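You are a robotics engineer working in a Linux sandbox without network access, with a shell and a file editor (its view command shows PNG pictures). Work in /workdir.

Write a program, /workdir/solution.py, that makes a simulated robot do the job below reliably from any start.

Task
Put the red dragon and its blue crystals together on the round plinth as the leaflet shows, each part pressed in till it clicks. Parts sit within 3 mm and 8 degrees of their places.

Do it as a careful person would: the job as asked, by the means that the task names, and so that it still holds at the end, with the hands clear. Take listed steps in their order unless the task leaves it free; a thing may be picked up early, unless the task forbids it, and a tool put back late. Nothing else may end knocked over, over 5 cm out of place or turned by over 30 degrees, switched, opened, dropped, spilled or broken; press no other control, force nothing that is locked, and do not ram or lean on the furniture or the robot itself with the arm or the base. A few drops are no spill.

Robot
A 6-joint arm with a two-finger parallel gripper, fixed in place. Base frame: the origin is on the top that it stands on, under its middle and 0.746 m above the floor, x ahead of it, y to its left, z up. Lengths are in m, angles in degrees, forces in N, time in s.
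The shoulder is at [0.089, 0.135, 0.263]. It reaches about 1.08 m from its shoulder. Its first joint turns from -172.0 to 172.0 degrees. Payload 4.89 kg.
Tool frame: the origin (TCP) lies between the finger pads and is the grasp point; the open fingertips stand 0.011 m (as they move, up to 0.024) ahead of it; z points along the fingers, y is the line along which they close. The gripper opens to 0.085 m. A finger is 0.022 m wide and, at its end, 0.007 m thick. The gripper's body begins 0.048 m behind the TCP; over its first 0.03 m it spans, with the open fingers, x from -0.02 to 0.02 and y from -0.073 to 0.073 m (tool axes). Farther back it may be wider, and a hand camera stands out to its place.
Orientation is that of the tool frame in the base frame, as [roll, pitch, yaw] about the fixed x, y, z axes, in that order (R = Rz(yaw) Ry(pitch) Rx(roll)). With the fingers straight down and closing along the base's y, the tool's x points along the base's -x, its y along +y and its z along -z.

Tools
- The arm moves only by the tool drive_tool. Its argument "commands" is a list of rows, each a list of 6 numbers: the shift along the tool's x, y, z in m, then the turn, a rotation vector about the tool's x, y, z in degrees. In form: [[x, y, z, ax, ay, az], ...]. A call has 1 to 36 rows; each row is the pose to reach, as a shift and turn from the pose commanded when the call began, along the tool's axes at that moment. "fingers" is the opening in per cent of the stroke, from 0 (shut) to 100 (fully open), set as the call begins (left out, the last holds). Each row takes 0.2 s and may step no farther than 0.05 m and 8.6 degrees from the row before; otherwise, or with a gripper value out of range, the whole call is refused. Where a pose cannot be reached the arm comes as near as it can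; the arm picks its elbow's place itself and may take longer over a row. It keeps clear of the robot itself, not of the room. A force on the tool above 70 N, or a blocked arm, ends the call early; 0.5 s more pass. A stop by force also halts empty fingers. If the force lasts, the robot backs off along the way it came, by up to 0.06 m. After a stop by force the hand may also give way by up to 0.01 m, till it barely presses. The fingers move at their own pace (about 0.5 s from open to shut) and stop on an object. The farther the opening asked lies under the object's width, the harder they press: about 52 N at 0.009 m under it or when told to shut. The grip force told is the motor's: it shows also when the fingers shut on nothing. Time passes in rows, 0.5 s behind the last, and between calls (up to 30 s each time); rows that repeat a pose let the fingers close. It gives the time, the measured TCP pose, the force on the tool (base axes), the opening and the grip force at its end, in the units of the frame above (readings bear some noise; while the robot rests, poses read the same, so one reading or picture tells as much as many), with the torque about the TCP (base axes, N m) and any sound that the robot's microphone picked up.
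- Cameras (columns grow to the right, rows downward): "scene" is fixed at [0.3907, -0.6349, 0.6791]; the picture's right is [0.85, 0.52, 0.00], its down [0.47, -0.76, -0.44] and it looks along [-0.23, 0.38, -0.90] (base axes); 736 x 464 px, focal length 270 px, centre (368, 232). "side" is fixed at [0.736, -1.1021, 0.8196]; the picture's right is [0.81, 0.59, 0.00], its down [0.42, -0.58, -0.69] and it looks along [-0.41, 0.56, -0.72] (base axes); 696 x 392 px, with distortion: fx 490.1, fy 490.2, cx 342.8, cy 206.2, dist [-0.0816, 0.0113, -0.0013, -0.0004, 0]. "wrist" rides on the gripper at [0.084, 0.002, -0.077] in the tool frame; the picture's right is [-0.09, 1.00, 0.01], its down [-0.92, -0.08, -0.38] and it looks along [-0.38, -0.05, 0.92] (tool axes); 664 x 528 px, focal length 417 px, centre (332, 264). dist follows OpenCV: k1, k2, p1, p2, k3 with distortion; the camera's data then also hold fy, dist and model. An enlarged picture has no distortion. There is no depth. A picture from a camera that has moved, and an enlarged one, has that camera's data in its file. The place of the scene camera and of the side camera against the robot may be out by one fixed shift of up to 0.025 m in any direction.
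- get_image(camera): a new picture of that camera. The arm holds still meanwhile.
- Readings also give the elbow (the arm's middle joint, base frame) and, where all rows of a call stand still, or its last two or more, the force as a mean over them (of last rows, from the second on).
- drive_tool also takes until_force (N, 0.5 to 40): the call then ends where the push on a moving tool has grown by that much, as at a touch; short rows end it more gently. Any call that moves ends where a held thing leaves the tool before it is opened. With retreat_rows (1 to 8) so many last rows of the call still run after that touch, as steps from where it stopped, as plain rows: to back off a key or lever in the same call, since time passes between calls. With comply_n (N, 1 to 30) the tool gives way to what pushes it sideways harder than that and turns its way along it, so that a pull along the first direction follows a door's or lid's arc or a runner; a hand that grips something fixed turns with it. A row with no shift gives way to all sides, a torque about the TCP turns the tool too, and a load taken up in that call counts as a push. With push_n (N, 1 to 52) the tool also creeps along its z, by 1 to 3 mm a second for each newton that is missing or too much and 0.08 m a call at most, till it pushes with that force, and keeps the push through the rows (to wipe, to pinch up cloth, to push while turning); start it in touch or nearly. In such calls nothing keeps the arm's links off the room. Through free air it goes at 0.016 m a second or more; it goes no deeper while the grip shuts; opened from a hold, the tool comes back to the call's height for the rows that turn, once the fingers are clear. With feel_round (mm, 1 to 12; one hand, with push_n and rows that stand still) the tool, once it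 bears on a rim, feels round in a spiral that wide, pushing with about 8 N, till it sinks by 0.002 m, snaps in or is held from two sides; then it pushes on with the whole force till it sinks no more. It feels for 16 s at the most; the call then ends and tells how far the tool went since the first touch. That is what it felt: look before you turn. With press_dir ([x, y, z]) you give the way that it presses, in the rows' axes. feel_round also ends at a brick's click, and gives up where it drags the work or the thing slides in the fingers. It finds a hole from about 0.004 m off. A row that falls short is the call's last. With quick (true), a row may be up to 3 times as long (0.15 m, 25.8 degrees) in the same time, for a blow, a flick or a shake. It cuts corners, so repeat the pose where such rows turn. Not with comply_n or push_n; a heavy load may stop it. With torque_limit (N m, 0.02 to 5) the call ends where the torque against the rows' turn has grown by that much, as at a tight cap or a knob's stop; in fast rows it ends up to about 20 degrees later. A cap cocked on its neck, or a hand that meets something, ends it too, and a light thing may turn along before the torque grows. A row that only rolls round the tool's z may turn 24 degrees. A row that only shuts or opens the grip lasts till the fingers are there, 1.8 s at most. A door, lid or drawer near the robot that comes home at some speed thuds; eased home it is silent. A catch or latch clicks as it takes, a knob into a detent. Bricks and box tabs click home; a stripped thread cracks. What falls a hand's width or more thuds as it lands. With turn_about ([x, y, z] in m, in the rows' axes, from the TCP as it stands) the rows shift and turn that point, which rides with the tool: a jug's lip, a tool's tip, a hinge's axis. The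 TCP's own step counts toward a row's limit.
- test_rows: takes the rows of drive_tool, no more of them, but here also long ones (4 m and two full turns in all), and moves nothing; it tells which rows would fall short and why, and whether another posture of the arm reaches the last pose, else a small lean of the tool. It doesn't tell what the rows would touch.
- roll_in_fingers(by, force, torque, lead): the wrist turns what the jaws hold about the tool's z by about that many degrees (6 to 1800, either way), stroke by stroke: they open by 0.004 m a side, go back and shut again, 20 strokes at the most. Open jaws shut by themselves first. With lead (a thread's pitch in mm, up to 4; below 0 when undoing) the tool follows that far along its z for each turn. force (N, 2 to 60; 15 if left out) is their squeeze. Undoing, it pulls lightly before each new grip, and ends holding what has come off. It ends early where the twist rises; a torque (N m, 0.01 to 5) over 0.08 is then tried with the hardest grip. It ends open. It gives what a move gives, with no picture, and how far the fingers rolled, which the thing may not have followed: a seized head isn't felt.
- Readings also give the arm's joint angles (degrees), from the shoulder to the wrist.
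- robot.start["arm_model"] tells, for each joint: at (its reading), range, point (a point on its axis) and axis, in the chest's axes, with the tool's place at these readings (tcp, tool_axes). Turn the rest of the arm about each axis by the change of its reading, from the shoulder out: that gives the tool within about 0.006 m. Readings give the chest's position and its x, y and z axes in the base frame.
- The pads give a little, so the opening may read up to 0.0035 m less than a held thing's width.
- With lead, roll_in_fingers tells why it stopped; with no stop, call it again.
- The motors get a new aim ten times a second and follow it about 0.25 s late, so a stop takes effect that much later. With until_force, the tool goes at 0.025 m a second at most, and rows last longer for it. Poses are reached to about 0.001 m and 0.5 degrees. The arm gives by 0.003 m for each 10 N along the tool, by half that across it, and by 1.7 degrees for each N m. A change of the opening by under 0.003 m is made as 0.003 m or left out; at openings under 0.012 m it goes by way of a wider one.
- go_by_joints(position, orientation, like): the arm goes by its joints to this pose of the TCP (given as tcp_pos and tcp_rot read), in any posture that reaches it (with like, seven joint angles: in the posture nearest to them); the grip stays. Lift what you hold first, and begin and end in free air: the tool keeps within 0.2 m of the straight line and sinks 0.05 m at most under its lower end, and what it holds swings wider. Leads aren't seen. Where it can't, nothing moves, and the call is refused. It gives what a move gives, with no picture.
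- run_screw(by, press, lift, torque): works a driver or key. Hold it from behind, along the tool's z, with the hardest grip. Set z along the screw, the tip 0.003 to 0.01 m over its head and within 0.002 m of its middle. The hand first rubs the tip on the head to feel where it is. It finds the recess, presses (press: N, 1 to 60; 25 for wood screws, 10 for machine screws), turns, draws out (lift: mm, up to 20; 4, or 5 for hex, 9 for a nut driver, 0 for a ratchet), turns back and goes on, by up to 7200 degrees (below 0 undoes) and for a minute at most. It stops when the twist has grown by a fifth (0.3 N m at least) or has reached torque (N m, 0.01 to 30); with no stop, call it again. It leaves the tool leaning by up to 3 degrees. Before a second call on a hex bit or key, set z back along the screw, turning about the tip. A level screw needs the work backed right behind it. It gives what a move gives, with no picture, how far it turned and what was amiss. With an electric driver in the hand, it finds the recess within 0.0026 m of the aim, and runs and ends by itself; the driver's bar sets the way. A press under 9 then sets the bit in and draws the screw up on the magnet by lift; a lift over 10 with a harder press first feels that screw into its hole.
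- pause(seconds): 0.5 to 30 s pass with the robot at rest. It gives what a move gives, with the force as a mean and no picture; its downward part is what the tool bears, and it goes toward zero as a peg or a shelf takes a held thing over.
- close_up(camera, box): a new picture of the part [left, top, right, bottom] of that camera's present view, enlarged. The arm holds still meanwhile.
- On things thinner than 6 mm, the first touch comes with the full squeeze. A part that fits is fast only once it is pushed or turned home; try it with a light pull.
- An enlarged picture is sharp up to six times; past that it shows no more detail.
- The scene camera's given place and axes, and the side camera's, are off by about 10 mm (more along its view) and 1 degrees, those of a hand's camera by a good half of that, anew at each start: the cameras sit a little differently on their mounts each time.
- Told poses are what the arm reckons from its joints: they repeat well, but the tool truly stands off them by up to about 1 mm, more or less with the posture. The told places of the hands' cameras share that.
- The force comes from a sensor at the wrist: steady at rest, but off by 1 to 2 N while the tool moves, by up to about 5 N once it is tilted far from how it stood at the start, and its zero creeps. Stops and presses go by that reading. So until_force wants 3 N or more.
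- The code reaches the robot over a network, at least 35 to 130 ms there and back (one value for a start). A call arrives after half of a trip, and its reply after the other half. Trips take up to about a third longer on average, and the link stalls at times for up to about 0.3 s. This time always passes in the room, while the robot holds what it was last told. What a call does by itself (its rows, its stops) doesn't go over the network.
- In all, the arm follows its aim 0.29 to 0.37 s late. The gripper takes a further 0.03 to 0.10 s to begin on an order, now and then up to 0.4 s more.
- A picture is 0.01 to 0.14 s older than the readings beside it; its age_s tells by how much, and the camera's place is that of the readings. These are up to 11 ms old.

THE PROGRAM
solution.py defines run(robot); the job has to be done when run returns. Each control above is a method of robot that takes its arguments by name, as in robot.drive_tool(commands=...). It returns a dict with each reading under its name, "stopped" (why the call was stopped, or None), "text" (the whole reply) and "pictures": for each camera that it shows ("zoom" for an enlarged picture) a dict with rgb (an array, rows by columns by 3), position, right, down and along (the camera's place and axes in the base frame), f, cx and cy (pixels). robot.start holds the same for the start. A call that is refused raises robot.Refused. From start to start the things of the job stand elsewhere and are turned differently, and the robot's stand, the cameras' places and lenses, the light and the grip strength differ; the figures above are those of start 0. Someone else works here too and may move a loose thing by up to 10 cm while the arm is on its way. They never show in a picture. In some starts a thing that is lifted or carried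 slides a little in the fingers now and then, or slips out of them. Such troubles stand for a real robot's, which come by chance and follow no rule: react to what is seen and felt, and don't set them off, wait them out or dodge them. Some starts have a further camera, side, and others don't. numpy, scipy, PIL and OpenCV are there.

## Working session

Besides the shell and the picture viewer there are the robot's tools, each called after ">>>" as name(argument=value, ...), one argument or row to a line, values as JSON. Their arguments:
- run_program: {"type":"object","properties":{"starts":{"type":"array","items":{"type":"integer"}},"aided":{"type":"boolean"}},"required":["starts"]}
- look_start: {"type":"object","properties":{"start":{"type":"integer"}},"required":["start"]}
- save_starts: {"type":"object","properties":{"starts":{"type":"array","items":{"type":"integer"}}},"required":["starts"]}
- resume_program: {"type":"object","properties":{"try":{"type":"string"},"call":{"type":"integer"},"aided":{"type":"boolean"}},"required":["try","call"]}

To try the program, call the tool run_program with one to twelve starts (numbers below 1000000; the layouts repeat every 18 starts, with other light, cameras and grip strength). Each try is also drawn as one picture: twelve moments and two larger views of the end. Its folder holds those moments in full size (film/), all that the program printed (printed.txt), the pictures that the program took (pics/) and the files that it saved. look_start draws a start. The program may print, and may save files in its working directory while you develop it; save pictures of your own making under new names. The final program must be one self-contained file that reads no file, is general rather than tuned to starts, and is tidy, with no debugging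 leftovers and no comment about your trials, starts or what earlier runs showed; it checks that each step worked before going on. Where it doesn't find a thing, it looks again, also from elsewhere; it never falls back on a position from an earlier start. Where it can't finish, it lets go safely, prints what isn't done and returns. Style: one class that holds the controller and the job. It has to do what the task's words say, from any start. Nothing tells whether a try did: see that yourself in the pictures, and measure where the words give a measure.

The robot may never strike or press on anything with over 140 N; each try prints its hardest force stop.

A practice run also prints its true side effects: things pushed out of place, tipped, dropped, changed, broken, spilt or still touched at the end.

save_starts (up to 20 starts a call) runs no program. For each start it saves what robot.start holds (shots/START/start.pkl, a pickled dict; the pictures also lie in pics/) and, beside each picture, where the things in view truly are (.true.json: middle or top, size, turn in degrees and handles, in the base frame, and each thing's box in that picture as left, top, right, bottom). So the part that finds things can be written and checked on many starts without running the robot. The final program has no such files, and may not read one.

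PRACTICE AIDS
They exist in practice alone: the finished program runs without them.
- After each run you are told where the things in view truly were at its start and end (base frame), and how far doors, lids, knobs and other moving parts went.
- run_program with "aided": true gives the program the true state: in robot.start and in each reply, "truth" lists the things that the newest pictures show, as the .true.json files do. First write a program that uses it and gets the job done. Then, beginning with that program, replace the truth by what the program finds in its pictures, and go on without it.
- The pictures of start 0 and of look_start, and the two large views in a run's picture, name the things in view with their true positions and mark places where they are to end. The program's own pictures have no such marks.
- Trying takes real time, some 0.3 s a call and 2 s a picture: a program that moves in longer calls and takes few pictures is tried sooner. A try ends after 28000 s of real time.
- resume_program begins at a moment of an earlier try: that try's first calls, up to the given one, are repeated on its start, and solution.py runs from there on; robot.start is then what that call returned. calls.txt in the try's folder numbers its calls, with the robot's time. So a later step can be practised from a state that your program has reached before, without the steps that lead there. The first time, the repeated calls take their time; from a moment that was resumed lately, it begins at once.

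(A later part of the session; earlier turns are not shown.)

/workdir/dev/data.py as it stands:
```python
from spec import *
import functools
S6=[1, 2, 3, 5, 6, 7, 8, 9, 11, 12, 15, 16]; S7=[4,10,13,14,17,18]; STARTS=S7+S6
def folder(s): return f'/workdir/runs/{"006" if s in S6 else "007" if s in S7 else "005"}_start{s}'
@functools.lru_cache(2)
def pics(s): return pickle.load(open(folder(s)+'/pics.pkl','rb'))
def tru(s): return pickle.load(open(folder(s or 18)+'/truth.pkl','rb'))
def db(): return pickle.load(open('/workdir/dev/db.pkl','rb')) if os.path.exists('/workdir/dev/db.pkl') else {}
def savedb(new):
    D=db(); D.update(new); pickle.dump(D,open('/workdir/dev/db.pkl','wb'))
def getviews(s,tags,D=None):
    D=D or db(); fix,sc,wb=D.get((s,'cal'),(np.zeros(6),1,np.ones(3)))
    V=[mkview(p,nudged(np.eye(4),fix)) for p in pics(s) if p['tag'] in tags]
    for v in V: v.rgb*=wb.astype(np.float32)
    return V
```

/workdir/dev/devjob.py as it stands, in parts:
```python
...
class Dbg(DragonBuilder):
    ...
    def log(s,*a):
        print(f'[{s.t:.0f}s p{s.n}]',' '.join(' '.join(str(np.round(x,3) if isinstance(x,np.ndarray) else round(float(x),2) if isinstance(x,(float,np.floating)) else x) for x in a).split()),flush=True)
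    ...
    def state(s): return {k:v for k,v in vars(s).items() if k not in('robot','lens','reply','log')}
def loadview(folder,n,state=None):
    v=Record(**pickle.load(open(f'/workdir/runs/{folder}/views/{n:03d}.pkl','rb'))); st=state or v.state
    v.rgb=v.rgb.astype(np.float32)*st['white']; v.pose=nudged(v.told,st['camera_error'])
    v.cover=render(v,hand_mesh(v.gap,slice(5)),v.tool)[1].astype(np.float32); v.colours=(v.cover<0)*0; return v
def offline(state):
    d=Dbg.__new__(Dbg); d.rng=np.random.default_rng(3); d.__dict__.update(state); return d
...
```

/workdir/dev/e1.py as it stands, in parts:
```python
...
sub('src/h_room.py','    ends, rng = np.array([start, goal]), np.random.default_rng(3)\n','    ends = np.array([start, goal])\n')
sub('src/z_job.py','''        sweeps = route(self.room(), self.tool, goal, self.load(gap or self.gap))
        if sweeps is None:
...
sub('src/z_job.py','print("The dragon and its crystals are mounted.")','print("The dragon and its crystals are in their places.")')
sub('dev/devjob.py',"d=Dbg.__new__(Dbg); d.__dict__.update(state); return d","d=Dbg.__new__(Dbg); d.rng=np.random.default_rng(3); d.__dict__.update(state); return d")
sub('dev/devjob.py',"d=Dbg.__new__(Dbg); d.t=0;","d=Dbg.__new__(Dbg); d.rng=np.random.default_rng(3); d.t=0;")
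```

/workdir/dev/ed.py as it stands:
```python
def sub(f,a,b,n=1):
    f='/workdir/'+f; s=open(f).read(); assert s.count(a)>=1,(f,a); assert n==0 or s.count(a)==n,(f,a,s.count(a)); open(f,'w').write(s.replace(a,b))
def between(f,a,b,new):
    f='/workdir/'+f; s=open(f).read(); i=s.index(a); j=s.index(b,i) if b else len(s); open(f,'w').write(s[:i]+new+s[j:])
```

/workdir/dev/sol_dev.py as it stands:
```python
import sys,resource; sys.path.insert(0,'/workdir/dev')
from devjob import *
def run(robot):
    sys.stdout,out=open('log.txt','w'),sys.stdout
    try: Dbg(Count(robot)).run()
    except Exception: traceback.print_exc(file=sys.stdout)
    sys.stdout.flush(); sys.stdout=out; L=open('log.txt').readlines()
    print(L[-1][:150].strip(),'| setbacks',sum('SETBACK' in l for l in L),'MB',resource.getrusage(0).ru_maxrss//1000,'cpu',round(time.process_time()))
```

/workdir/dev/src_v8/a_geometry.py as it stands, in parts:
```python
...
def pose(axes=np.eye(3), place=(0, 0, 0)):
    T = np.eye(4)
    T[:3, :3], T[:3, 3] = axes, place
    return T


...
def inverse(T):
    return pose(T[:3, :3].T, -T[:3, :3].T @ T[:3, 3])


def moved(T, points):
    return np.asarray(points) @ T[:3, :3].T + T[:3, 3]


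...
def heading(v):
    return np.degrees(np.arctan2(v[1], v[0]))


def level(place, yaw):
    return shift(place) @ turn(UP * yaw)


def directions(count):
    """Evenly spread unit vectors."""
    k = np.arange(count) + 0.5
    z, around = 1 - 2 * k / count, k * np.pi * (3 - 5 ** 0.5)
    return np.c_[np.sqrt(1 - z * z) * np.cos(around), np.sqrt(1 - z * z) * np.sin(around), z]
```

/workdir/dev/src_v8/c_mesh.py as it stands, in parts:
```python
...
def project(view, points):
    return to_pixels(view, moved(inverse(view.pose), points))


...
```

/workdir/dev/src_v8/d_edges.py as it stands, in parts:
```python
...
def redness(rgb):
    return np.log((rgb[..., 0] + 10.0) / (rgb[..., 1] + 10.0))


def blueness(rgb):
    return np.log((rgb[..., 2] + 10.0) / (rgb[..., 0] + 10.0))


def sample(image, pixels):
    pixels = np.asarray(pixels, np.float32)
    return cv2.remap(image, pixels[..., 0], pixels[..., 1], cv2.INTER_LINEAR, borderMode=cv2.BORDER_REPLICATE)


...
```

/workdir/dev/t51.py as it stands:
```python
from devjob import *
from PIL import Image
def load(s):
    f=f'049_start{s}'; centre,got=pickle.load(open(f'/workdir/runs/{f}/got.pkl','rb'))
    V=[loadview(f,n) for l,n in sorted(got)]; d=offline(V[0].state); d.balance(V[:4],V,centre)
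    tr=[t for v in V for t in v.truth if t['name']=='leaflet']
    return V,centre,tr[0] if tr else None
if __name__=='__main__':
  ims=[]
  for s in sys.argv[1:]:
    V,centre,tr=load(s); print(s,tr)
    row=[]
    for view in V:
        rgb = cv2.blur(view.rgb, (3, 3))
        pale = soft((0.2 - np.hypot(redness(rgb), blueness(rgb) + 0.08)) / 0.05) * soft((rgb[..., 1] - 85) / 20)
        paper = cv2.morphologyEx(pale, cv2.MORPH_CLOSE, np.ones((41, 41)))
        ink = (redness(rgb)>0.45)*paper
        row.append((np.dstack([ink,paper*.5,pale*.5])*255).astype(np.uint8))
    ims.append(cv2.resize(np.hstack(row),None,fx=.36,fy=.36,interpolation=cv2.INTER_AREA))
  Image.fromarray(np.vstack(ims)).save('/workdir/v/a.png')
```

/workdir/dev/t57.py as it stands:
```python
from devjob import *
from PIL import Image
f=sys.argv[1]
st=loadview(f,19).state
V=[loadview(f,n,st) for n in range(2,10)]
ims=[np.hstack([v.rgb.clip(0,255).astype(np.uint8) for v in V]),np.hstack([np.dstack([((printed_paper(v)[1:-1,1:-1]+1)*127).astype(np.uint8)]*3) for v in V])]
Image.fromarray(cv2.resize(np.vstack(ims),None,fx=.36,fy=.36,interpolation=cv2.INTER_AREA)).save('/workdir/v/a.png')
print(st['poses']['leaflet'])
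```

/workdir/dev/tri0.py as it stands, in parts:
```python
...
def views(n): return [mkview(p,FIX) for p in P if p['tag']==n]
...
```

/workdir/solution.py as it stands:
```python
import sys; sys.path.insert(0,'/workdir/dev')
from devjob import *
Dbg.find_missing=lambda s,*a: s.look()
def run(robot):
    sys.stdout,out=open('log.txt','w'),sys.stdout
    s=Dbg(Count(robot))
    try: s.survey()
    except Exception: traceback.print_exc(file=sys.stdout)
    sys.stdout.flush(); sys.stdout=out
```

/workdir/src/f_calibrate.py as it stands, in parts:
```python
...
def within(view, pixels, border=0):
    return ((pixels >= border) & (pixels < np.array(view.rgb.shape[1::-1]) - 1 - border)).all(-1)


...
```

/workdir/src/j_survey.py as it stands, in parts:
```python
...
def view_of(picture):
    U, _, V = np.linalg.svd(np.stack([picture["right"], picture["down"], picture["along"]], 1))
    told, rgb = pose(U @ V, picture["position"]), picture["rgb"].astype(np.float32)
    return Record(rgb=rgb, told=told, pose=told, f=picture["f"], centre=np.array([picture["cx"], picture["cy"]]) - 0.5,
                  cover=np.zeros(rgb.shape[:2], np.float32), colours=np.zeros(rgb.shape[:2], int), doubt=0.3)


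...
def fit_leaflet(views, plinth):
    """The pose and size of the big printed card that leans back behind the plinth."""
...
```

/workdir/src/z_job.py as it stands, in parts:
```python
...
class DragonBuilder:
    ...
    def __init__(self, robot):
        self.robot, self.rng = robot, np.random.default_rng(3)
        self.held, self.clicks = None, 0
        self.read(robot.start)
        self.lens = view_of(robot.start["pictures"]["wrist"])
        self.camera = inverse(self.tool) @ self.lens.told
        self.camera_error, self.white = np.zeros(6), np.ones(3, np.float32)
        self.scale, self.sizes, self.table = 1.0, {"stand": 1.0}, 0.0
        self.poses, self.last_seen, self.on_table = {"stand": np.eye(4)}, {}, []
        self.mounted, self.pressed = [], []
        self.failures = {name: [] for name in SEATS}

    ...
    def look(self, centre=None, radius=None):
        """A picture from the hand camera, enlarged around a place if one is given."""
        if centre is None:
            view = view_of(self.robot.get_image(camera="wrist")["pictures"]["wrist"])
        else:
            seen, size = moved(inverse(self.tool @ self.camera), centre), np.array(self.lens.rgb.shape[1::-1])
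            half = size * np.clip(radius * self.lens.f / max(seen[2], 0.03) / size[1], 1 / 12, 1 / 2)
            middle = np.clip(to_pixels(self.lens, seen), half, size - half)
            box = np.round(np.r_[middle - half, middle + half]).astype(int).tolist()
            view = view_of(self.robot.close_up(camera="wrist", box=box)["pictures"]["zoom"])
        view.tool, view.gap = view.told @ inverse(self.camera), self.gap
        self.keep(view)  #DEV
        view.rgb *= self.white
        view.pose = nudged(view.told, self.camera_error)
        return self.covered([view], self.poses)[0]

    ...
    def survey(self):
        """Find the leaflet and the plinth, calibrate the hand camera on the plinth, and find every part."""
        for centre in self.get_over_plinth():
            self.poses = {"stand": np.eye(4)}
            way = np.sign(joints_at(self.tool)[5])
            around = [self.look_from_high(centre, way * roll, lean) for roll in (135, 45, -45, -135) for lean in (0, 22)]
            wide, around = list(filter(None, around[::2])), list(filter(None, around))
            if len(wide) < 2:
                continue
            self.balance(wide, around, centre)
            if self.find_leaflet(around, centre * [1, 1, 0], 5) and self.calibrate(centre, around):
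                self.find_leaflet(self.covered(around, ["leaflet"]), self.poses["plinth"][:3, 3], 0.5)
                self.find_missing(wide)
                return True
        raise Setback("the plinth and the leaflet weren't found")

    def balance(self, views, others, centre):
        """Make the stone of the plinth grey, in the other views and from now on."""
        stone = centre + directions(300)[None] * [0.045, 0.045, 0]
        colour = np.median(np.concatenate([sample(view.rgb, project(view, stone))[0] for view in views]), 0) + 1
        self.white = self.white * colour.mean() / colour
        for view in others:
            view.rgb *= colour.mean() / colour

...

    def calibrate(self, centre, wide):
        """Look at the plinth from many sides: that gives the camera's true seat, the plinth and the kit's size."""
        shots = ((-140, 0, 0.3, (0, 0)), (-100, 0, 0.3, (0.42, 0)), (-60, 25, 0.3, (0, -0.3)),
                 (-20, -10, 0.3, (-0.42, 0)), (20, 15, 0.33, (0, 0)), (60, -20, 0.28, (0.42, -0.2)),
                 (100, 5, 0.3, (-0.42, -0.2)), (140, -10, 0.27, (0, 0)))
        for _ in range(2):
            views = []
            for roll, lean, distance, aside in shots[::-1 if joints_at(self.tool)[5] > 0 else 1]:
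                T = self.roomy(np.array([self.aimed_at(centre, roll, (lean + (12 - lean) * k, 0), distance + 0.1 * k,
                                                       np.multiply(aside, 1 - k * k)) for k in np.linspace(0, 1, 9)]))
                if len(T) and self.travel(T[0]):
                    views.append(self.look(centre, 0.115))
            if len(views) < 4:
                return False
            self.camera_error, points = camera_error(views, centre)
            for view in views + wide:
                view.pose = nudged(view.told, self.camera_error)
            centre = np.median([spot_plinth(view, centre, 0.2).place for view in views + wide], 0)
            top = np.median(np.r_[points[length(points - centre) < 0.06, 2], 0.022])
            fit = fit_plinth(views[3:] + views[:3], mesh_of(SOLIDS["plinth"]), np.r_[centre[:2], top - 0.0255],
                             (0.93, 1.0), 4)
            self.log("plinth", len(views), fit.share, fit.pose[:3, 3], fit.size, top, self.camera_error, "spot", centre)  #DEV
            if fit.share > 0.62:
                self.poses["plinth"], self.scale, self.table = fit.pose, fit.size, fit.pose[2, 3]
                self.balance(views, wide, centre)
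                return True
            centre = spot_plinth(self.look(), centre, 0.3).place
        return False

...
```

>>> run_program(
  starts=[301,304,305,309,210,310,311,312,313,314,315,317],
  aided=true,
)

```text
start 301: the program ran to its end; ended at 70 s after 55 calls; force stops 0; side effects: none; picture: runs/052_start301/film.png
truly, at the start (base frame, m): dragon plinth middle [0.237, -0.605, 0.012], turned 166.0 degrees; crystal cluster middle [0.045, -0.373, 0.008], turned 121.0 degrees; dragon body middle [0.035, -0.814, 0.024], turned -161.0 degrees; dragon tail middle [0.162, -0.91, 0.019], turned 53.0 degrees; dragon wing middle [0.115, -0.844, 0.068], turned 91.0 degrees; dragon wing middle [0.107, -0.356, 0.068], turned 91.0 degrees; dragon neck middle [0.052, -0.633, 0.008], turned -123.0 degrees; dragon head middle [0.266, -0.446, 0.007], turned -151.0 degrees
truly, at the end (base frame, m): dragon plinth middle [0.237, -0.605, 0.012], turned 166.0 degrees; crystal cluster middle [0.045, -0.373, 0.008], turned 121.0 degrees; dragon body middle [0.035, -0.814, 0.024], turned -161.0 degrees; dragon tail middle [0.162, -0.91, 0.019], turned 53.0 degrees; dragon wing middle [0.115, -0.844, 0.068], turned 91.0 degrees; dragon wing middle [0.107, -0.356, 0.068], turned 91.0 degrees; dragon neck middle [0.052, -0.633, 0.008], turned -123.0 degrees; dragon head middle [0.266, -0.446, 0.007], turned -151.0 degrees; leaflet middle [-0.137, -0.736, 0.133], turned 90.0 degrees

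start 304: the program ran to its end; ended at 72 s after 52 calls; force stops 0; side effects: none; picture: runs/052_start304/film.png
truly, at the start (base frame, m): dragon plinth middle [0.149, -0.526, 0.004], turned -124.0 degrees; crystal cluster middle [0.315, -0.499, 0.001], turned 166.0 degrees; dragon body middle [0.044, -0.772, 0.016], turned 180.0 degrees; dragon tail middle [0.24, -0.67, 0.012], turned -69.0 degrees; dragon wing middle [0.152, -0.781, 0.059], turned 95.0 degrees; dragon wing middle [0.113, -0.299, 0.059], turned 95.0 degrees; dragon neck middle [0.283, -0.398, 0.001], turned 18.0 degrees; dragon head middle [0.372, -0.528, 0.0], turned 169.0 degrees; leaflet middle [-0.142, -0.49, 0.131], turned 94.0 degrees
truly, at the end (base frame, m): dragon plinth middle [0.149, -0.526, 0.004], turned -124.0 degrees; crystal cluster middle [0.315, -0.499, 0.001], turned 166.0 degrees; dragon body middle [0.044, -0.772, 0.016], turned 180.0 degrees; dragon tail middle [0.24, -0.67, 0.012], turned -69.0 degrees; dragon wing middle [0.152, -0.781, 0.059], turned 95.0 degrees; dragon wing middle [0.113, -0.299, 0.059], turned 95.0 degrees; dragon neck middle [0.283, -0.398, 0.001], turned 18.0 degrees; dragon head middle [0.372, -0.528, 0.0], turned 169.0 degrees; leaflet middle [-0.142, -0.49, 0.131], turned 94.0 degrees

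start 305: the program ran to its end; ended at 79 s after 57 calls; force stops 0; side effects: none; picture: runs/052_start305/film.png
truly, at the start (base frame, m): dragon plinth middle [0.234, -0.648, 0.009], turned -31.0 degrees; crystal cluster middle [-0.003, -0.433, 0.005], turned -150.0 degrees; dragon body middle [0.166, -0.859, 0.02], turned 140.0 degrees; dragon tail middle [0.326, -0.887, 0.016], turned 131.0 degrees; dragon wing middle [0.075, -0.823, 0.062], turned 86.0 degrees; dragon wing middle [0.11, -0.343, 0.062], turned 86.0 degrees; dragon neck middle [0.039, -0.561, 0.005], turned -130.0 degrees; dragon head middle [0.244, -0.501, 0.005], turned -104.0 degrees; leaflet middle [-0.169, -0.446, 0.123], turned 87.0 degrees
truly, at the end (base frame, m): dragon plinth middle [0.234, -0.648, 0.009], turned -31.0 degrees; crystal cluster middle [-0.003, -0.433, 0.005], turned -150.0 degrees; dragon body middle [0.166, -0.859, 0.02], turned 140.0 degrees; dragon tail middle [0.326, -0.887, 0.016], turned 131.0 degrees; dragon wing middle [0.075, -0.823, 0.062], turned 86.0 degrees; dragon wing middle [0.11, -0.343, 0.062], turned 86.0 degrees; dragon neck middle [0.039, -0.561, 0.005], turned -130.0 degrees; dragon head middle [0.244, -0.501, 0.005], turned -104.0 degrees

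start 309: the program ran to its end; ended at 71 s after 55 calls; force stops 0; side effects: none; picture: runs/052_start309/film.png
truly, at the start (base frame, m): dragon plinth middle [0.553, 0.218, 0.006], turned 179.0 degrees; crystal cluster middle [0.299, 0.109, 0.002], turned 96.0 degrees; dragon body middle [0.975, 0.329, 0.017], turned -89.0 degrees; dragon tail middle [0.864, 0.075, 0.005], turned 41.0 degrees; dragon wing middle [0.802, 0.148, 0.057], turned 176.0 degrees; dragon wing middle [0.326, 0.179, 0.057], turned 176.0 degrees; dragon neck middle [0.522, 0.393, 0.002], turned 72.0 degrees; dragon head middle [0.329, 0.268, 0.002], turned -116.0 degrees; leaflet middle [0.612, -0.118, 0.13], turned 173.0 degrees
truly, at the end (base frame, m): dragon plinth middle [0.553, 0.218, 0.006], turned 179.0 degrees; crystal cluster middle [0.299, 0.109, 0.002], turned 96.0 degrees; dragon body middle [0.975, 0.329, 0.017], turned -89.0 degrees; dragon tail middle [0.864, 0.075, 0.005], turned 41.0 degrees; dragon wing middle [0.802, 0.148, 0.057], turned 176.0 degrees; dragon wing middle [0.326, 0.179, 0.057], turned 176.0 degrees; dragon neck middle [0.522, 0.393, 0.002], turned 72.0 degrees; dragon head middle [0.329, 0.268, 0.002], turned -116.0 degrees; leaflet middle [0.612, -0.118, 0.13], turned 173.0 degrees

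start 210: the program ran to its end; ended at 82 s after 56 calls; force stops 0; side effects: none; picture: runs/052_start210/film.png
truly, at the start (base frame, m): dragon plinth middle [0.297, -0.49, 0.012], turned -100.0 degrees; crystal cluster middle [0.38, -0.18, 0.008], turned 17.0 degrees; dragon body middle [0.389, -0.837, 0.024], turned -5.0 degrees; dragon tail middle [0.417, -0.7, 0.011], turned 163.0 degrees; dragon wing middle [0.214, -0.766, 0.067], turned 93.0 degrees; dragon wing middle [0.185, -0.281, 0.067], turned 93.0 degrees; dragon neck middle [0.414, -0.223, 0.008], turned -37.0 degrees; dragon head middle [0.418, -0.383, 0.008], turned -131.0 degrees
truly, at the end (base frame, m): dragon plinth middle [0.297, -0.49, 0.012], turned -100.0 degrees; crystal cluster middle [0.38, -0.18, 0.008], turned 17.0 degrees; dragon body middle [0.389, -0.837, 0.024], turned -5.0 degrees; dragon tail middle [0.417, -0.7, 0.011], turned 163.0 degrees; dragon wing middle [0.214, -0.766, 0.067], turned 93.0 degrees; dragon wing middle [0.185, -0.281, 0.067], turned 93.0 degrees; dragon neck middle [0.414, -0.223, 0.008], turned -37.0 degrees; dragon head middle [0.418, -0.383, 0.008], turned -131.0 degrees; leaflet middle [-0.004, -0.513, 0.126], turned 108.0 degrees

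start 310: the program ran to its end; ended at 69 s after 46 calls; force stops 0; side effects: none; picture: runs/052_start310/film.png
truly, at the start (base frame, m): dragon plinth middle [0.051, -0.566, 0.01], turned -15.0 degrees; crystal cluster middle [0.002, -0.25, 0.007], turned 114.0 degrees; dragon body middle [0.28, -0.731, 0.021], turned -9.0 degrees; dragon tail middle [0.277, -0.516, 0.017], turned -99.0 degrees; dragon wing middle [0.045, -0.827, 0.062], turned 88.0 degrees; dragon wing middle [0.061, -0.349, 0.062], turned 88.0 degrees; dragon neck middle [0.185, -0.319, 0.006], turned 11.0 degrees; dragon head middle [0.228, -0.196, 0.006], turned 161.0 degrees
truly, at the end (base frame, m): dragon plinth middle [0.051, -0.566, 0.01], turned -15.0 degrees; crystal cluster middle [0.002, -0.25, 0.007], turned 114.0 degrees; dragon body middle [0.28, -0.731, 0.021], turned -9.0 degrees; dragon tail middle [0.277, -0.516, 0.017], turned -99.0 degrees; dragon wing middle [0.045, -0.827, 0.062], turned 88.0 degrees; dragon wing middle [0.061, -0.349, 0.062], turned 88.0 degrees; dragon neck middle [0.185, -0.319, 0.006], turned 11.0 degrees; dragon head middle [0.228, -0.196, 0.006], turned 161.0 degrees; leaflet middle [-0.209, -0.563, 0.135], turned 90.0 degrees

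start 311: the program ran to its end; ended at 72 s after 55 calls; force stops 0; side effects: none; picture: runs/052_start311/film.png
truly, at the start (base frame, m): dragon plinth middle [0.197, -0.56, 0.009], turned 63.0 degrees; crystal cluster middle [0.285, -0.328, 0.006], turned -108.0 degrees; dragon body middle [0.259, -0.839, 0.02], turned 70.0 degrees; dragon tail middle [0.383, -0.713, 0.016], turned 8.0 degrees; dragon wing middle [0.167, -0.795, 0.06], turned 89.0 degrees; dragon wing middle [0.179, -0.319, 0.06], turned 89.0 degrees; dragon neck middle [0.432, -0.497, 0.006], turned -114.0 degrees; dragon head middle [0.438, -0.308, 0.005], turned 42.0 degrees; leaflet middle [-0.099, -0.598, 0.139], turned 95.0 degrees
truly, at the end (base frame, m): dragon plinth middle [0.197, -0.56, 0.009], turned 63.0 degrees; crystal cluster middle [0.285, -0.328, 0.006], turned -108.0 degrees; dragon body middle [0.259, -0.839, 0.02], turned 70.0 degrees; dragon tail middle [0.383, -0.713, 0.016], turned 8.0 degrees; dragon wing middle [0.167, -0.795, 0.06], turned 89.0 degrees; dragon wing middle [0.179, -0.319, 0.06], turned 89.0 degrees; dragon neck middle [0.432, -0.497, 0.006], turned -114.0 degrees; dragon head middle [0.438, -0.308, 0.005], turned 42.0 degrees; leaflet middle [-0.099, -0.598, 0.139], turned 95.0 degrees

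start 312: the program ran to its end; ended at 76 s after 55 calls; force stops 0; side effects: none; picture: runs/052_start312/film.png
truly, at the start (base frame, m): dragon plinth middle [0.552, 0.163, 0.013], turned 155.0 degrees; crystal cluster middle [0.402, 0.325, 0.009], turned 96.0 degrees; dragon body middle [0.786, -0.041, 0.026], turned 94.0 degrees; dragon tail middle [0.804, 0.194, 0.021], turned 128.0 degrees; dragon wing middle [0.828, 0.049, 0.071], turned 177.0 degrees; dragon wing middle [0.339, 0.077, 0.071], turned 177.0 degrees; dragon neck middle [0.345, 0.27, 0.009], turned -117.0 degrees; dragon head middle [0.434, -0.003, 0.009], turned 28.0 degrees
truly, at the end (base frame, m): dragon plinth middle [0.552, 0.163, 0.013], turned 155.0 degrees; crystal cluster middle [0.402, 0.325, 0.009], turned 96.0 degrees; dragon body middle [0.786, -0.041, 0.026], turned 94.0 degrees; dragon tail middle [0.804, 0.194, 0.021], turned 128.0 degrees; dragon wing middle [0.828, 0.049, 0.071], turned 177.0 degrees; dragon wing middle [0.339, 0.077, 0.071], turned 177.0 degrees; dragon neck middle [0.345, 0.27, 0.009], turned -117.0 degrees; dragon head middle [0.434, -0.003, 0.009], turned 28.0 degrees; leaflet middle [0.62, -0.216, 0.131], turned 179.0 degrees

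start 313: the program ran to its end; ended at 74 s after 55 calls; force stops 0; side effects: none; picture: runs/052_start313/film.png
truly, at the start (base frame, m): dragon plinth middle [0.437, -0.423, 0.005], turned -61.0 degrees; crystal cluster middle [0.516, -0.704, 0.001], turned 57.0 degrees; dragon body middle [0.35, -0.136, 0.015], turned -176.0 degrees; dragon tail middle [0.157, -0.35, 0.001], turned -26.0 degrees; dragon wing middle [0.284, -0.207, 0.055], turned -50.0 degrees; dragon wing middle [0.587, -0.573, 0.055], turned -50.0 degrees; dragon neck middle [0.646, -0.549, 0.001], turned 68.0 degrees; dragon head middle [0.554, -0.802, 0.001], turned -132.0 degrees; leaflet middle [0.652, -0.286, 0.116], turned -60.0 degrees
truly, at the end (base frame, m): dragon plinth middle [0.437, -0.423, 0.005], turned -61.0 degrees; crystal cluster middle [0.516, -0.704, 0.001], turned 57.0 degrees; dragon body middle [0.35, -0.136, 0.015], turned -176.0 degrees; dragon tail middle [0.157, -0.35, 0.001], turned -26.0 degrees; dragon wing middle [0.284, -0.207, 0.055], turned -50.0 degrees; dragon wing middle [0.587, -0.573, 0.055], turned -50.0 degrees; dragon neck middle [0.646, -0.549, 0.001], turned 68.0 degrees; dragon head middle [0.554, -0.802, 0.001], turned -132.0 degrees; leaflet middle [0.652, -0.286, 0.116], turned -60.0 degrees

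start 314: the program ran to its end; ended at 65 s after 46 calls; force stops 0; side effects: none; picture: runs/052_start314/film.png
truly, at the start (base frame, m): dragon plinth middle [0.05, -0.568, 0.006], turned 0.0 degrees; crystal cluster middle [0.087, -0.407, 0.002], turned -106.0 degrees; dragon body middle [0.312, -0.941, 0.018], turned 151.0 degrees; dragon tail middle [0.291, -0.608, 0.014], turned 30.0 degrees; dragon wing middle [0.086, -0.786, 0.063], turned 92.0 degrees; dragon wing middle [0.068, -0.298, 0.063], turned 92.0 degrees; dragon neck middle [0.28, -0.269, 0.002], turned -105.0 degrees; dragon head middle [0.014, -0.404, 0.002], turned 56.0 degrees
truly, at the end (base frame, m): dragon plinth middle [0.05, -0.568, 0.006], turned 0.0 degrees; crystal cluster middle [0.087, -0.407, 0.002], turned -106.0 degrees; dragon body middle [0.312, -0.941, 0.018], turned 151.0 degrees; dragon tail middle [0.291, -0.608, 0.014], turned 30.0 degrees; dragon wing middle [0.086, -0.786, 0.063], turned 92.0 degrees; dragon wing middle [0.068, -0.298, 0.063], turned 92.0 degrees; dragon neck middle [0.28, -0.269, 0.002], turned -105.0 degrees; dragon head middle [0.014, -0.404, 0.002], turned 56.0 degrees; leaflet middle [-0.19, -0.567, 0.129], turned 97.0 degrees

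start 315: the program ran to its end; ended at 69 s after 52 calls; force stops 0; side effects: none; picture: runs/052_start315/film.png
truly, at the start (base frame, m): dragon plinth middle [0.205, -0.533, 0.009], turned 166.0 degrees; crystal cluster middle [0.263, -0.28, 0.005], turned 91.0 degrees; dragon body middle [0.276, -0.877, 0.021], turned 97.0 degrees; dragon tail middle [0.371, -0.533, 0.008], turned -127.0 degrees; dragon wing middle [0.152, -0.784, 0.066], turned 94.0 degrees; dragon wing middle [0.12, -0.297, 0.066], turned 94.0 degrees; dragon neck middle [0.063, -0.527, 0.005], turned -74.0 degrees; dragon head middle [0.421, -0.61, 0.005], turned 107.0 degrees
truly, at the end (base frame, m): dragon plinth middle [0.205, -0.533, 0.009], turned 166.0 degrees; crystal cluster middle [0.263, -0.28, 0.005], turned 91.0 degrees; dragon body middle [0.276, -0.877, 0.021], turned 97.0 degrees; dragon tail middle [0.371, -0.533, 0.008], turned -127.0 degrees; dragon wing middle [0.152, -0.784, 0.066], turned 94.0 degrees; dragon wing middle [0.12, -0.297, 0.066], turned 94.0 degrees; dragon neck middle [0.063, -0.527, 0.005], turned -74.0 degrees; dragon head middle [0.421, -0.61, 0.005], turned 107.0 degrees; leaflet middle [-0.115, -0.592, 0.127], turned 89.0 degrees

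start 317: the program ran to its end; ended at 71 s after 55 calls; force stops 0; side effects: none; picture: runs/052_start317/film.png
truly, at the start (base frame, m): dragon plinth middle [0.043, 0.568, 0.004], turned 51.0 degrees; crystal cluster middle [-0.036, 0.286, 0.001], turned -141.0 degrees; dragon body middle [0.087, 0.898, 0.015], turned 176.0 degrees; dragon tail middle [0.047, 0.8, 0.003], turned -26.0 degrees; dragon wing middle [0.194, 0.832, 0.056], turned -91.0 degrees; dragon wing middle [0.189, 0.354, 0.056], turned -91.0 degrees; dragon neck middle [0.132, 0.348, 0.001], turned 48.0 degrees; dragon head middle [0.265, 0.439, 0.001], turned 153.0 degrees; leaflet middle [0.447, 0.559, 0.133], turned -95.0 degrees
truly, at the end (base frame, m): dragon plinth middle [0.043, 0.568, 0.004], turned 51.0 degrees; crystal cluster middle [-0.036, 0.286, 0.001], turned -141.0 degrees; dragon body middle [0.087, 0.898, 0.015], turned 176.0 degrees; dragon tail middle [0.047, 0.8, 0.003], turned -26.0 degrees; dragon wing middle [0.194, 0.832, 0.056], turned -91.0 degrees; dragon wing middle [0.189, 0.354, 0.056], turned -91.0 degrees; dragon neck middle [0.132, 0.348, 0.001], turned 48.0 degrees; dragon head middle [0.265, 0.439, 0.001], turned 153.0 degrees; leaflet middle [0.447, 0.559, 0.133], turned -95.0 degrees
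```

```bash
cd /workdir; for s in 301 304 305 309 210 310 311 312 313 314 315 317; do echo == $s; grep -E "SETBACK|stopped|no route|leaflet|\] plinth [0-9]|Error" runs/052_start$s/log.txt | cut -c1-200; rm -rf runs/052_start$s/pics; done
```

```text
== 301
[33s p9] leaflet 0.89 [-0.134 -0.738 0.001] 1.01
[59s p17] plinth 8 0.82 [ 0.237 -0.605 -0.003] 1.02 0.02 [-0.987 -1.632 4.277 -0.365 -0.268 0.038] spot [ 0.236 -0.606 0.015]
[59s p17] leaflet 0.88 [-0.138 -0.736 0.001] 1.03
== 304
[35s p9] leaflet 0.89 [-0.14 -0.491 0. ] 1.04
[61s p16] plinth 7 0.86 [ 0.148 -0.526 -0.01 ] 0.98 0.02 [ 5.932 1.373 7.71 0.125 -0.713 -0.089] spot [ 0.148 -0.526 0.015]
[61s p16] leaflet 0.31 [-0.175 -0.682 -0.006] 0.99
== 305
[42s p9] leaflet 0.93 [-0.185 -0.442 0.001] 0.99
[68s p17] plinth 8 0.83 [ 0.233 -0.648 -0.005] 0.95 0.02 [-6.913 -8.447 4.947 0.754 -0.027 -0.795] spot [ 0.232 -0.646 0.015]
[68s p17] leaflet 0.89 [-0.173 -0.444 -0.003] 0.97
== 309
[34s p9] leaflet 0.89 [ 0.605 -0.124 -0. ] 1.05
[61s p17] plinth 8 0.87 [ 0.553 0.218 -0.008] 0.91 0.02 [ 6.036 -1.972 10.803 0.183 0.627 -0.276] spot [0.554 0.218 0.015]
[61s p17] leaflet 0.87 [ 0.612 -0.12 -0.005] 1.04
== 210
[42s p9] leaflet 0.84 [-0.001 -0.499 -0.001] 0.96
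[71s p17] plinth 8 0.8 [ 0.297 -0.49 -0.003] 1.0 0.02 [10.628 7.313 3.61 -0.237 0.728 -0.56 ] spot [ 0.296 -0.49 0.015]
[71s p17] leaflet 0.87 [-0.004 -0.514 0.002] 0.97
== 310
[18s p2] stopped [0.0557, -0.5703, 0.3598] [179.5, 19.2, -149.1] [0.8, -1.2, 1.2] [0.13, 0.18, 0.05] out of reach, approached as far as the arm can: row 4 (row 4: the arm would meet the robot's body; 
[42s p8] leaflet 0.84 [-0.207 -0.569 0.003] 1.02
[60s p13] plinth 5 0.86 [ 0.051 -0.567 -0.003] 0.92 0.02 [ 0.545 -2.511 -4.449 0.448 -0.017 -0.166] spot [ 0.052 -0.566 0.015]
[60s p13] leaflet 0.82 [-0.209 -0.568 0.001] 1.03
== 311
[34s p9] leaflet 0.87 [-0.093 -0.592 0.001] 1.06
[61s p17] plinth 8 0.86 [ 0.198 -0.559 -0.004] 0.9 0.02 [ 5.496 0.406 -11.302 0.211 0.095 0.05 ] spot [ 0.196 -0.558 0.015]
[61s p17] leaflet 0.88 [-0.099 -0.591 -0.001] 1.07
== 312
[36s p9] leaflet 0.86 [ 0.624 -0.217 0.001] 1.0
[65s p17] plinth 8 0.86 [ 0.552 0.162 -0.002] 1.03 0.02 [ 1.604 -0.23 6.538 0.068 -0.313 -0.084] spot [0.552 0.162 0.015]
[65s p17] leaflet 0.83 [ 0.622 -0.221 0.001] 1.01
== 313
[36s p9] leaflet 0.84 [ 0.656 -0.286 -0.001] 0.94
[63s p17] plinth 8 0.84 [ 0.437 -0.423 -0.008] 0.9 0.02 [-2.889 -0.627 14.357 -0.609 0.67 0.064] spot [ 0.434 -0.422 0.015]
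[63s p17] leaflet 0.84 [ 0.654 -0.284 -0.005] 0.95
== 314
[14s p2] stopped [0.0526, -0.5659, 0.3597] [179.8, 19.1, -149.9] [0.7, 0.0, -0.3] [-0.01, 0.08, 0.01] out of reach, approached as far as the arm can: row 4 (row 4: the arm would meet the robot's body;
[38s p8] leaflet 0.8 [-0.185 -0.566 0.002] 1.02
[56s p13] plinth 5 0.84 [ 0.05 -0.567 -0.009] 1.02 0.02 [ 0.073 -1.354 -2.077 0.068 -0.361 0.041] spot [ 0.052 -0.568 0.015]
[56s p13] leaflet 0.82 [-0.19 -0.567 -0.005] 1.04
== 315
[34s p9] leaflet 0.88 [-0.104 -0.59 -0. ] 0.96
[58s p16] plinth 7 0.85 [ 0.205 -0.533 -0.005] 1.02 0.02 [ -1.664 5.151 -16.793 -0.26 0.126 -0.175] spot [ 0.204 -0.534 0.015]
[58s p16] leaflet 0.86 [-0.116 -0.593 -0.002] 1.0
== 317
[34s p9] leaflet 0.86 [0.441 0.56 0.001] 1.05
[60s p17] plinth 8 0.84 [ 0.043 0.568 -0.008] 0.92 0.02 [ 1.907 -2.848 3.299 -0.193 -0.529 -0.841] spot [0.042 0.57 0.015]
[60s p17] leaflet 0.89 [ 0.449 0.565 -0.007] 1.06
```

```bash
cd /workdir/dev; sed -i 's/loadview(f,19)/loadview(f,len(os.listdir(f"..\/runs\/{f}\/views")))/' t57.py; python3 t57.py 052_start304
```

```text
[[-0.0743 -0.9972  0.     -0.14  ]
 [ 0.9972 -0.0743  0.     -0.4915]
 [ 0.      0.      1.      0.0003]
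 [ 0.      0.      0.      1.    ]]
```

View /workdir/v/a.png

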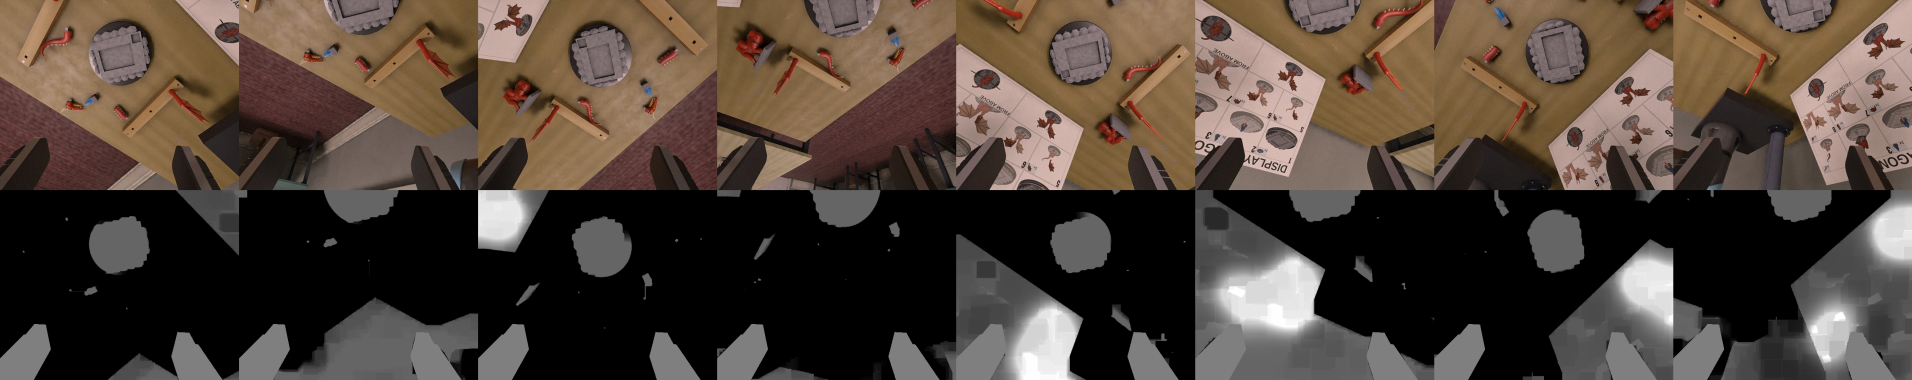

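```bash
cd /workdir/dev; cat > t58.py <<'E'
from devjob import *
import t51
TR={0:(-.076,-.509,89),1:(.162,-.536,118),2:(.383,-.505,136),3:(.612,-.118,173),4:(-.209,-.563,90),5:(-.1,-.598,95),6:(.62,-.216,179),7:(.652,-.286,-60),8:(-.19,-.567,97),9:(-.115,-.592,89),10:(-.15,-.561,89),11:(.447,.559,-95),12:(-.001,-.513,108),13:(-.137,-.736,90),14:(-.105,-.509,99),15:(-.171,-.603,100),16:(-.142,-.49,94),17:(-.169,-.446,87)}
def cases():
    return [f.split('/')[-2] for f in sorted(glob.glob('/workdir/runs/0[45]*/views')) if f.split('/')[-2][:3] not in('048',)]
def load(f):
    s=int(f.split('start')[1])
    if f[:3]=='049':
        V,c,_=t51.load(s); return V,c,TR[s%18]
    st=loadview(f,min(30,len(os.listdir(f"../runs/{f}/views")))).state
    V=[v for v in (loadview(f,n,st) for n in range(2,10)) if v.f<500]
    return V,st['poses']['plinth'][:3,3],TR[s%18]
if __name__=='__main__':
  for f in cases():
    V,c,t=load(f); T=level([*t[:2],0],t[2]); a,u=(g.ravel() for g in np.meshgrid(np.linspace(-.9,.9,30),np.linspace(.05,.8,20)))
    P=moved(T,np.c_[a*.2,(2*u-1)*.097,u*.26]); Q=moved(T,np.c_[a*.3,-.11-u*.25,0*u]); out=[]
    for X in (P,Q):
        col=np.concatenate([sample(v.rgb,project(v,X)[None])[0][within(v,project(v,X))&(sample(v.cover,project(v,X)[None])[0]==0)] for v in V])
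        out.append(np.r_[np.median(redness(col)),np.median(blueness(col)),np.percentile(col[:,1],50)].round(2))
    print(f,*out)
E
python3 t58.py
```

```text
049_start208 [  0.02  -0.05 169.6 ] [ 0.29 -0.61 97.86]
049_start216 [  0.02  -0.05 191.88] [ 0.32 -0.56 98.12]
049_start217 [  0.03  -0.08 180.29] [  0.22  -0.68 125.91]
049_start218 [  0.03  -0.09 169.19] [ 0.32 -0.51 95.27]
049_start219 [  0.02  -0.07 179.81] [ 0.25 -0.62 95.25]
049_start220 [  0.04  -0.09 156.04] [ 0.15 -0.49 96.96]
049_start221 [  0.03  -0.08 201.64] [  0.38  -0.72 119.79]
049_start222 [  0.03  -0.08 179.56] [  0.15  -0.54 123.09]
049_start223 [  0.03  -0.09 147.12] [ 0.3  -0.44 97.08]
049_start226 [  0.04  -0.11 193.87] [  0.15  -0.56 116.17]
049_start244 [  0.03  -0.06 195.17] [  0.25  -0.65 126.88]
049_start262 [  0.03  -0.08 154.05] [  0.17  -0.89 105.94]
050_start301 [ -0.04   0.12 251.96] [  0.34  -0.39 147.66]
050_start303 [  0.02  -0.05 173.58] [  0.28  -0.65 109.77]
050_start308 [  0.02  -0.1  242.96] [  0.22  -0.56 147.4 ]
052_start210 [  0.02  -0.03 222.17] [  0.1   -0.42 185.26]
052_start301 [ -0.04   0.12 252.11] [  0.34  -0.38 147.87]
052_start304 [  0.15  -0.19 154.89] [ 0.23 -0.65 95.5 ]
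052_start305 [ -0.    -0.07 167.79] [  0.14  -0.94 129.37]
052_start309 [  0.01   0.02 181.1 ] [ 0.33 -0.75 94.87]
052_start310 [ -0.02  -0.01 191.52] [  0.13  -0.41 104.03]
052_start311 [  0.12  -0.11 154.19] [ 0.37 -0.68 95.73]
052_start312 [  0.04  -0.03 178.65] [  0.32  -0.67 135.48]
052_start313 [  0.08  -0.07 158.53] [  0.28  -0.41 111.03]
052_start314 [  0.02  -0.07 186.99] [  0.27  -0.58 102.06]
052_start315 [ -0.01  -0.09 207.94] [  0.25  -0.56 138.07]
052_start317 [ -0.02  -0.03 185.12] [  0.24  -0.61 112.4 ]
```

```bash
cd /workdir; cat > /tmp/e.py <<'E'
import sys; sys.path.insert(0,'dev')
from ed import *
sub('src/z_job.py','self.camera_error, self.white = np.zeros(6), np.ones(3, np.float32)','self.camera_error, self.white = np.zeros(6), {"wrist": 1, "zoom": 1}')
sub('src/z_job.py','''            view = view_of(self.robot.get_image(camera="wrist")["pictures"]["wrist"])
''','''            kind, reply = "wrist", self.robot.get_image(camera="wrist")
''')
sub('src/z_job.py','''            view = view_of(self.robot.close_up(camera="wrist", box=box)["pictures"]["zoom"])
        view.tool, view.gap = view.told @ inverse(self.camera), self.gap
''','''            kind, reply = "zoom", self.robot.close_up(camera="wrist", box=box)
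        view = view_of(reply["pictures"][kind])
        view.kind, view.tool, view.gap = kind, view.told @ inverse(self.camera), self.gap
''')
sub('src/z_job.py','view.rgb *= self.white\n','view.rgb *= self.white[kind]\n')
between('src/z_job.py','    def balance(','    def calibrate(','''    def balance(self, views, centre):
        """Make the stone of the plinth grey, in these views and in later ones of their kind."""
        stone = [project(view, centre + directions(300)[None] * [0.045, 0.045, 0]) for view in views]
        colour = np.median(np.concatenate([sample(view.rgb, at)[within(view, at)] for view, at in zip(views, stone)]), 0) + 1
        self.white[views[0].kind] *= colour.mean() / colour
        for view in views:
            view.rgb *= colour.mean() / colour

    def find_leaflet(self, views, plinth, doubt):
        for view in views:
            view.doubt = doubt
        fit = fit_leaflet(views, plinth)
        self.log("leaflet", fit.share, fit.pose[:3, 3], fit.size)  #DEV
        if fit.share > 0.5:
            self.poses["leaflet"], self.sizes["leaflet"] = fit.pose, fit.size
        return fit.share > 0.5

''')
sub('src/z_job.py','self.balance(wide, around, centre)','self.balance(around, centre)')
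sub('src/z_job.py','self.balance(views, wide, centre)','self.balance(views, centre)')
sub('dev/devjob.py',"v.rgb=v.rgb.astype(np.float32)*st['white']","v.rgb=v.rgb.astype(np.float32)*(st['white'][v.kind] if isinstance(st['white'],dict) else st['white'])")
E
python3 /tmp/e.py; cd dev; cat > t59.py <<'E'
from t58 import *
def load(f):
    s=int(f.split('start')[1]); N=len(os.listdir(f"../runs/{f}/views"))
    V=[v for v in (loadview(f,n) for n in range(2,min(N+1,10))) if v.f<500]
    c=pickle.load(open(f'/workdir/runs/{f}/got.pkl','rb'))[0] if f[:3]=='049' else loadview(f,min(30,N)).state['poses']['plinth'][:3,3]*[1,1,0]+.015*UP
    d=offline(V[0].state); d.white={'wrist':1}
    for v in V: v.kind='wrist'; v.doubt=5
    d.balance(V,c); return V,c,TR[s%18]
def one(f):
    V,c,t=load(f); out=f
    for k in range(4):
        fit=fit_leaflet(V,c*[1,1,0]+np.random.default_rng(k).normal(size=3)*[.02,.02,0])
        out+=f' | {((fit.pose[:2,3]-t[:2])/MM).round()} {(heading(fit.pose[:,0])-t[2]+180)%360-180:.0f} {fit.share:.2f}'
    return out
from multiprocessing import Pool
for o in Pool(2).imap(one,cases()): print(o)
E
time python3 t59.py
```

```text
049_start208 | [-5.  8.] 0 0.90 | [-5.  8.] 0 0.90 | [-5.  8.] 0 0.91 | [-5.  8.] 0 0.90
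049_start216 | [ 4. -4.] 1 0.81 | [ 4. -4.] 1 0.81 | [ 4. -4.] 1 0.81 | [ 4. -4.] 1 0.82
049_start217 | [-1.  1.] 0 0.86 | [-1.  1.] 0 0.86 | [-1.  1.] 0 0.86 | [-1.  1.] 0 0.86
049_start218 | [-4. -4.] 1 0.91 | [-4. -5.] 1 0.91 | [-4. -5.] 1 0.91 | [-4. -5.] 1 0.91
049_start219 | [3. 8.] 1 0.87 | [3. 8.] 1 0.87 | [4. 7.] 1 0.87 | [3. 8.] 1 0.87
049_start220 | [3. 1.] -0 0.81 | [3. 1.] -0 0.81 | [3. 1.] -0 0.81 | [2. 1.] -0 0.81
049_start221 | [-0. -1.] 1 0.87 | [ 3. -2.] 1 0.87 | [ 3. -1.] 1 0.87 | [ 3. -2.] 1 0.87
049_start222 | [ 4. -1.] -0 0.87 | [ 4. -2.] -0 0.87 | [ 4. -1.] -0 0.87 | [ 4. -1.] -0 0.87
049_start223 | [-4. -0.] -0 0.84 | [-4. -1.] -0 0.83 | [-4. -0.] -0 0.84 | [-5.  0.] -0 0.83
049_start226 | [-12.   8.] -0 0.90 | [-6. 16.] -0 0.90 | [-6. 16.] -0 0.90 | [-12.   8.] -0 0.90
049_start244 | [12.  8.] 0 0.86 | [12.  8.] 0 0.86 | [12.  8.] 0 0.86 | [12.  7.] 0 0.86
049_start262 | [-4.  5.] -1 0.92 | [-4.  4.] -1 0.92 | [-4.  4.] -1 0.92 | [-4.  5.] -1 0.92
050_start301 | [ 0. -2.] 0 0.88 | [ 0. -2.] 0 0.88 | [ 0. -2.] 0 0.88 | [ 0. -2.] 0 0.88
050_start303 | [-4.  4.] -1 0.85 | [-4.  4.] -1 0.85 | [-4.  4.] -1 0.86 | [-4.  4.] -1 0.85
050_start308 | [-5. -2.] -0 0.87 | [-5. -2.] -0 0.87 | [-5. -2.] -0 0.87 | [-5. -2.] -0 0.87
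052_start210 | [-0. 14.] -1 0.84 | [-0. 14.] -1 0.84 | [-0. 14.] -1 0.84 | [-0. 14.] -1 0.84
052_start301 | [ 0. -2.] 0 0.87 | [ 0. -2.] 0 0.89 | [ 0. -2.] 0 0.89 | [ 0. -2.] 0 0.88
052_start304 | [ 2. -1.] 0 0.89 | [ 2. -1.] 0 0.89 | [ 2. -2.] 0 0.89 | [ 2. -1.] 0 0.89
052_start305 | [-16.   5.] -1 0.93 | [-16.   4.] -1 0.92 | [-16.   4.] -1 0.92 | [-16.   3.] -1 0.92
052_start309 | [-7. -6.] 0 0.89 | [-7. -6.] 0 0.89 | [-7. -6.] 0 0.89 | [-8. -3.] 0 0.89
052_start310 | [ 2. -6.] -0 0.84 | [ 2. -6.] -0 0.84 | [ 2. -6.] -0 0.84 | [ 2. -6.] -0 0.84
052_start311 | [7. 6.] 0 0.87 | [7. 6.] 0 0.87 | [7. 6.] 0 0.87 | [7. 6.] 0 0.87
052_start312 | [ 4. -1.] -0 0.86 | [ 4. -1.] -0 0.86 | [ 4. -1.] -0 0.86 | [ 4. -1.] -0 0.87
052_start313 | [4. 0.] 0 0.84 | [4. 0.] 0 0.83 | [4. 0.] 0 0.84 | [4. 0.] 0 0.84
052_start314 | [ 6. -3.] 0 0.82 | [ 6. -3.] 0 0.81 | [ 5. -7.] 0 0.81 | [ 5. -7.] 0 0.81
052_start315 | [11.  2.] -1 0.88 | [11.  2.] -1 0.88 | [11.  3.] -1 0.88 | [11.  3.] -1 0.87
052_start317 | [-4.  1.] -1 0.85 | [-6.  1.] -1 0.85 | [-4.  1.] -1 0.85 | [-4.  1.] -1 0.85
real	1m42.124s
user	3m9.685s
sys	0m6.778s
```

```bash
cd /workdir; cp dev/sol_dev.py solution.py; rm -rf runs/049_*/views runs/048_*/views runs/052_*/views runs/050_*/views; cp -r src dev/src_v9; cat > dev/post.sh <<'E'
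#!/bin/bash
# usage: post.sh 053 : summary of a run's logs, and removal of its pics
cd /workdir; for d in runs/$1_*; do echo "== ${d##*start}"; grep -E "SETBACK|stopped|no click|no route|plinth again|thud|pop|drag|leaflet 0\.[0-6]|\] plinth [0-9] 0\.[0-7]|Error" $d/log.txt | sed 's/stopped \[.*\] stopped/stopped/; s/; the commanded.*//' | cut -c1-150 | head -${2:-14}; rm -rf $d/pics; done; du -sh runs
E
chmod +x dev/post.sh
```

```text
(no output)
```

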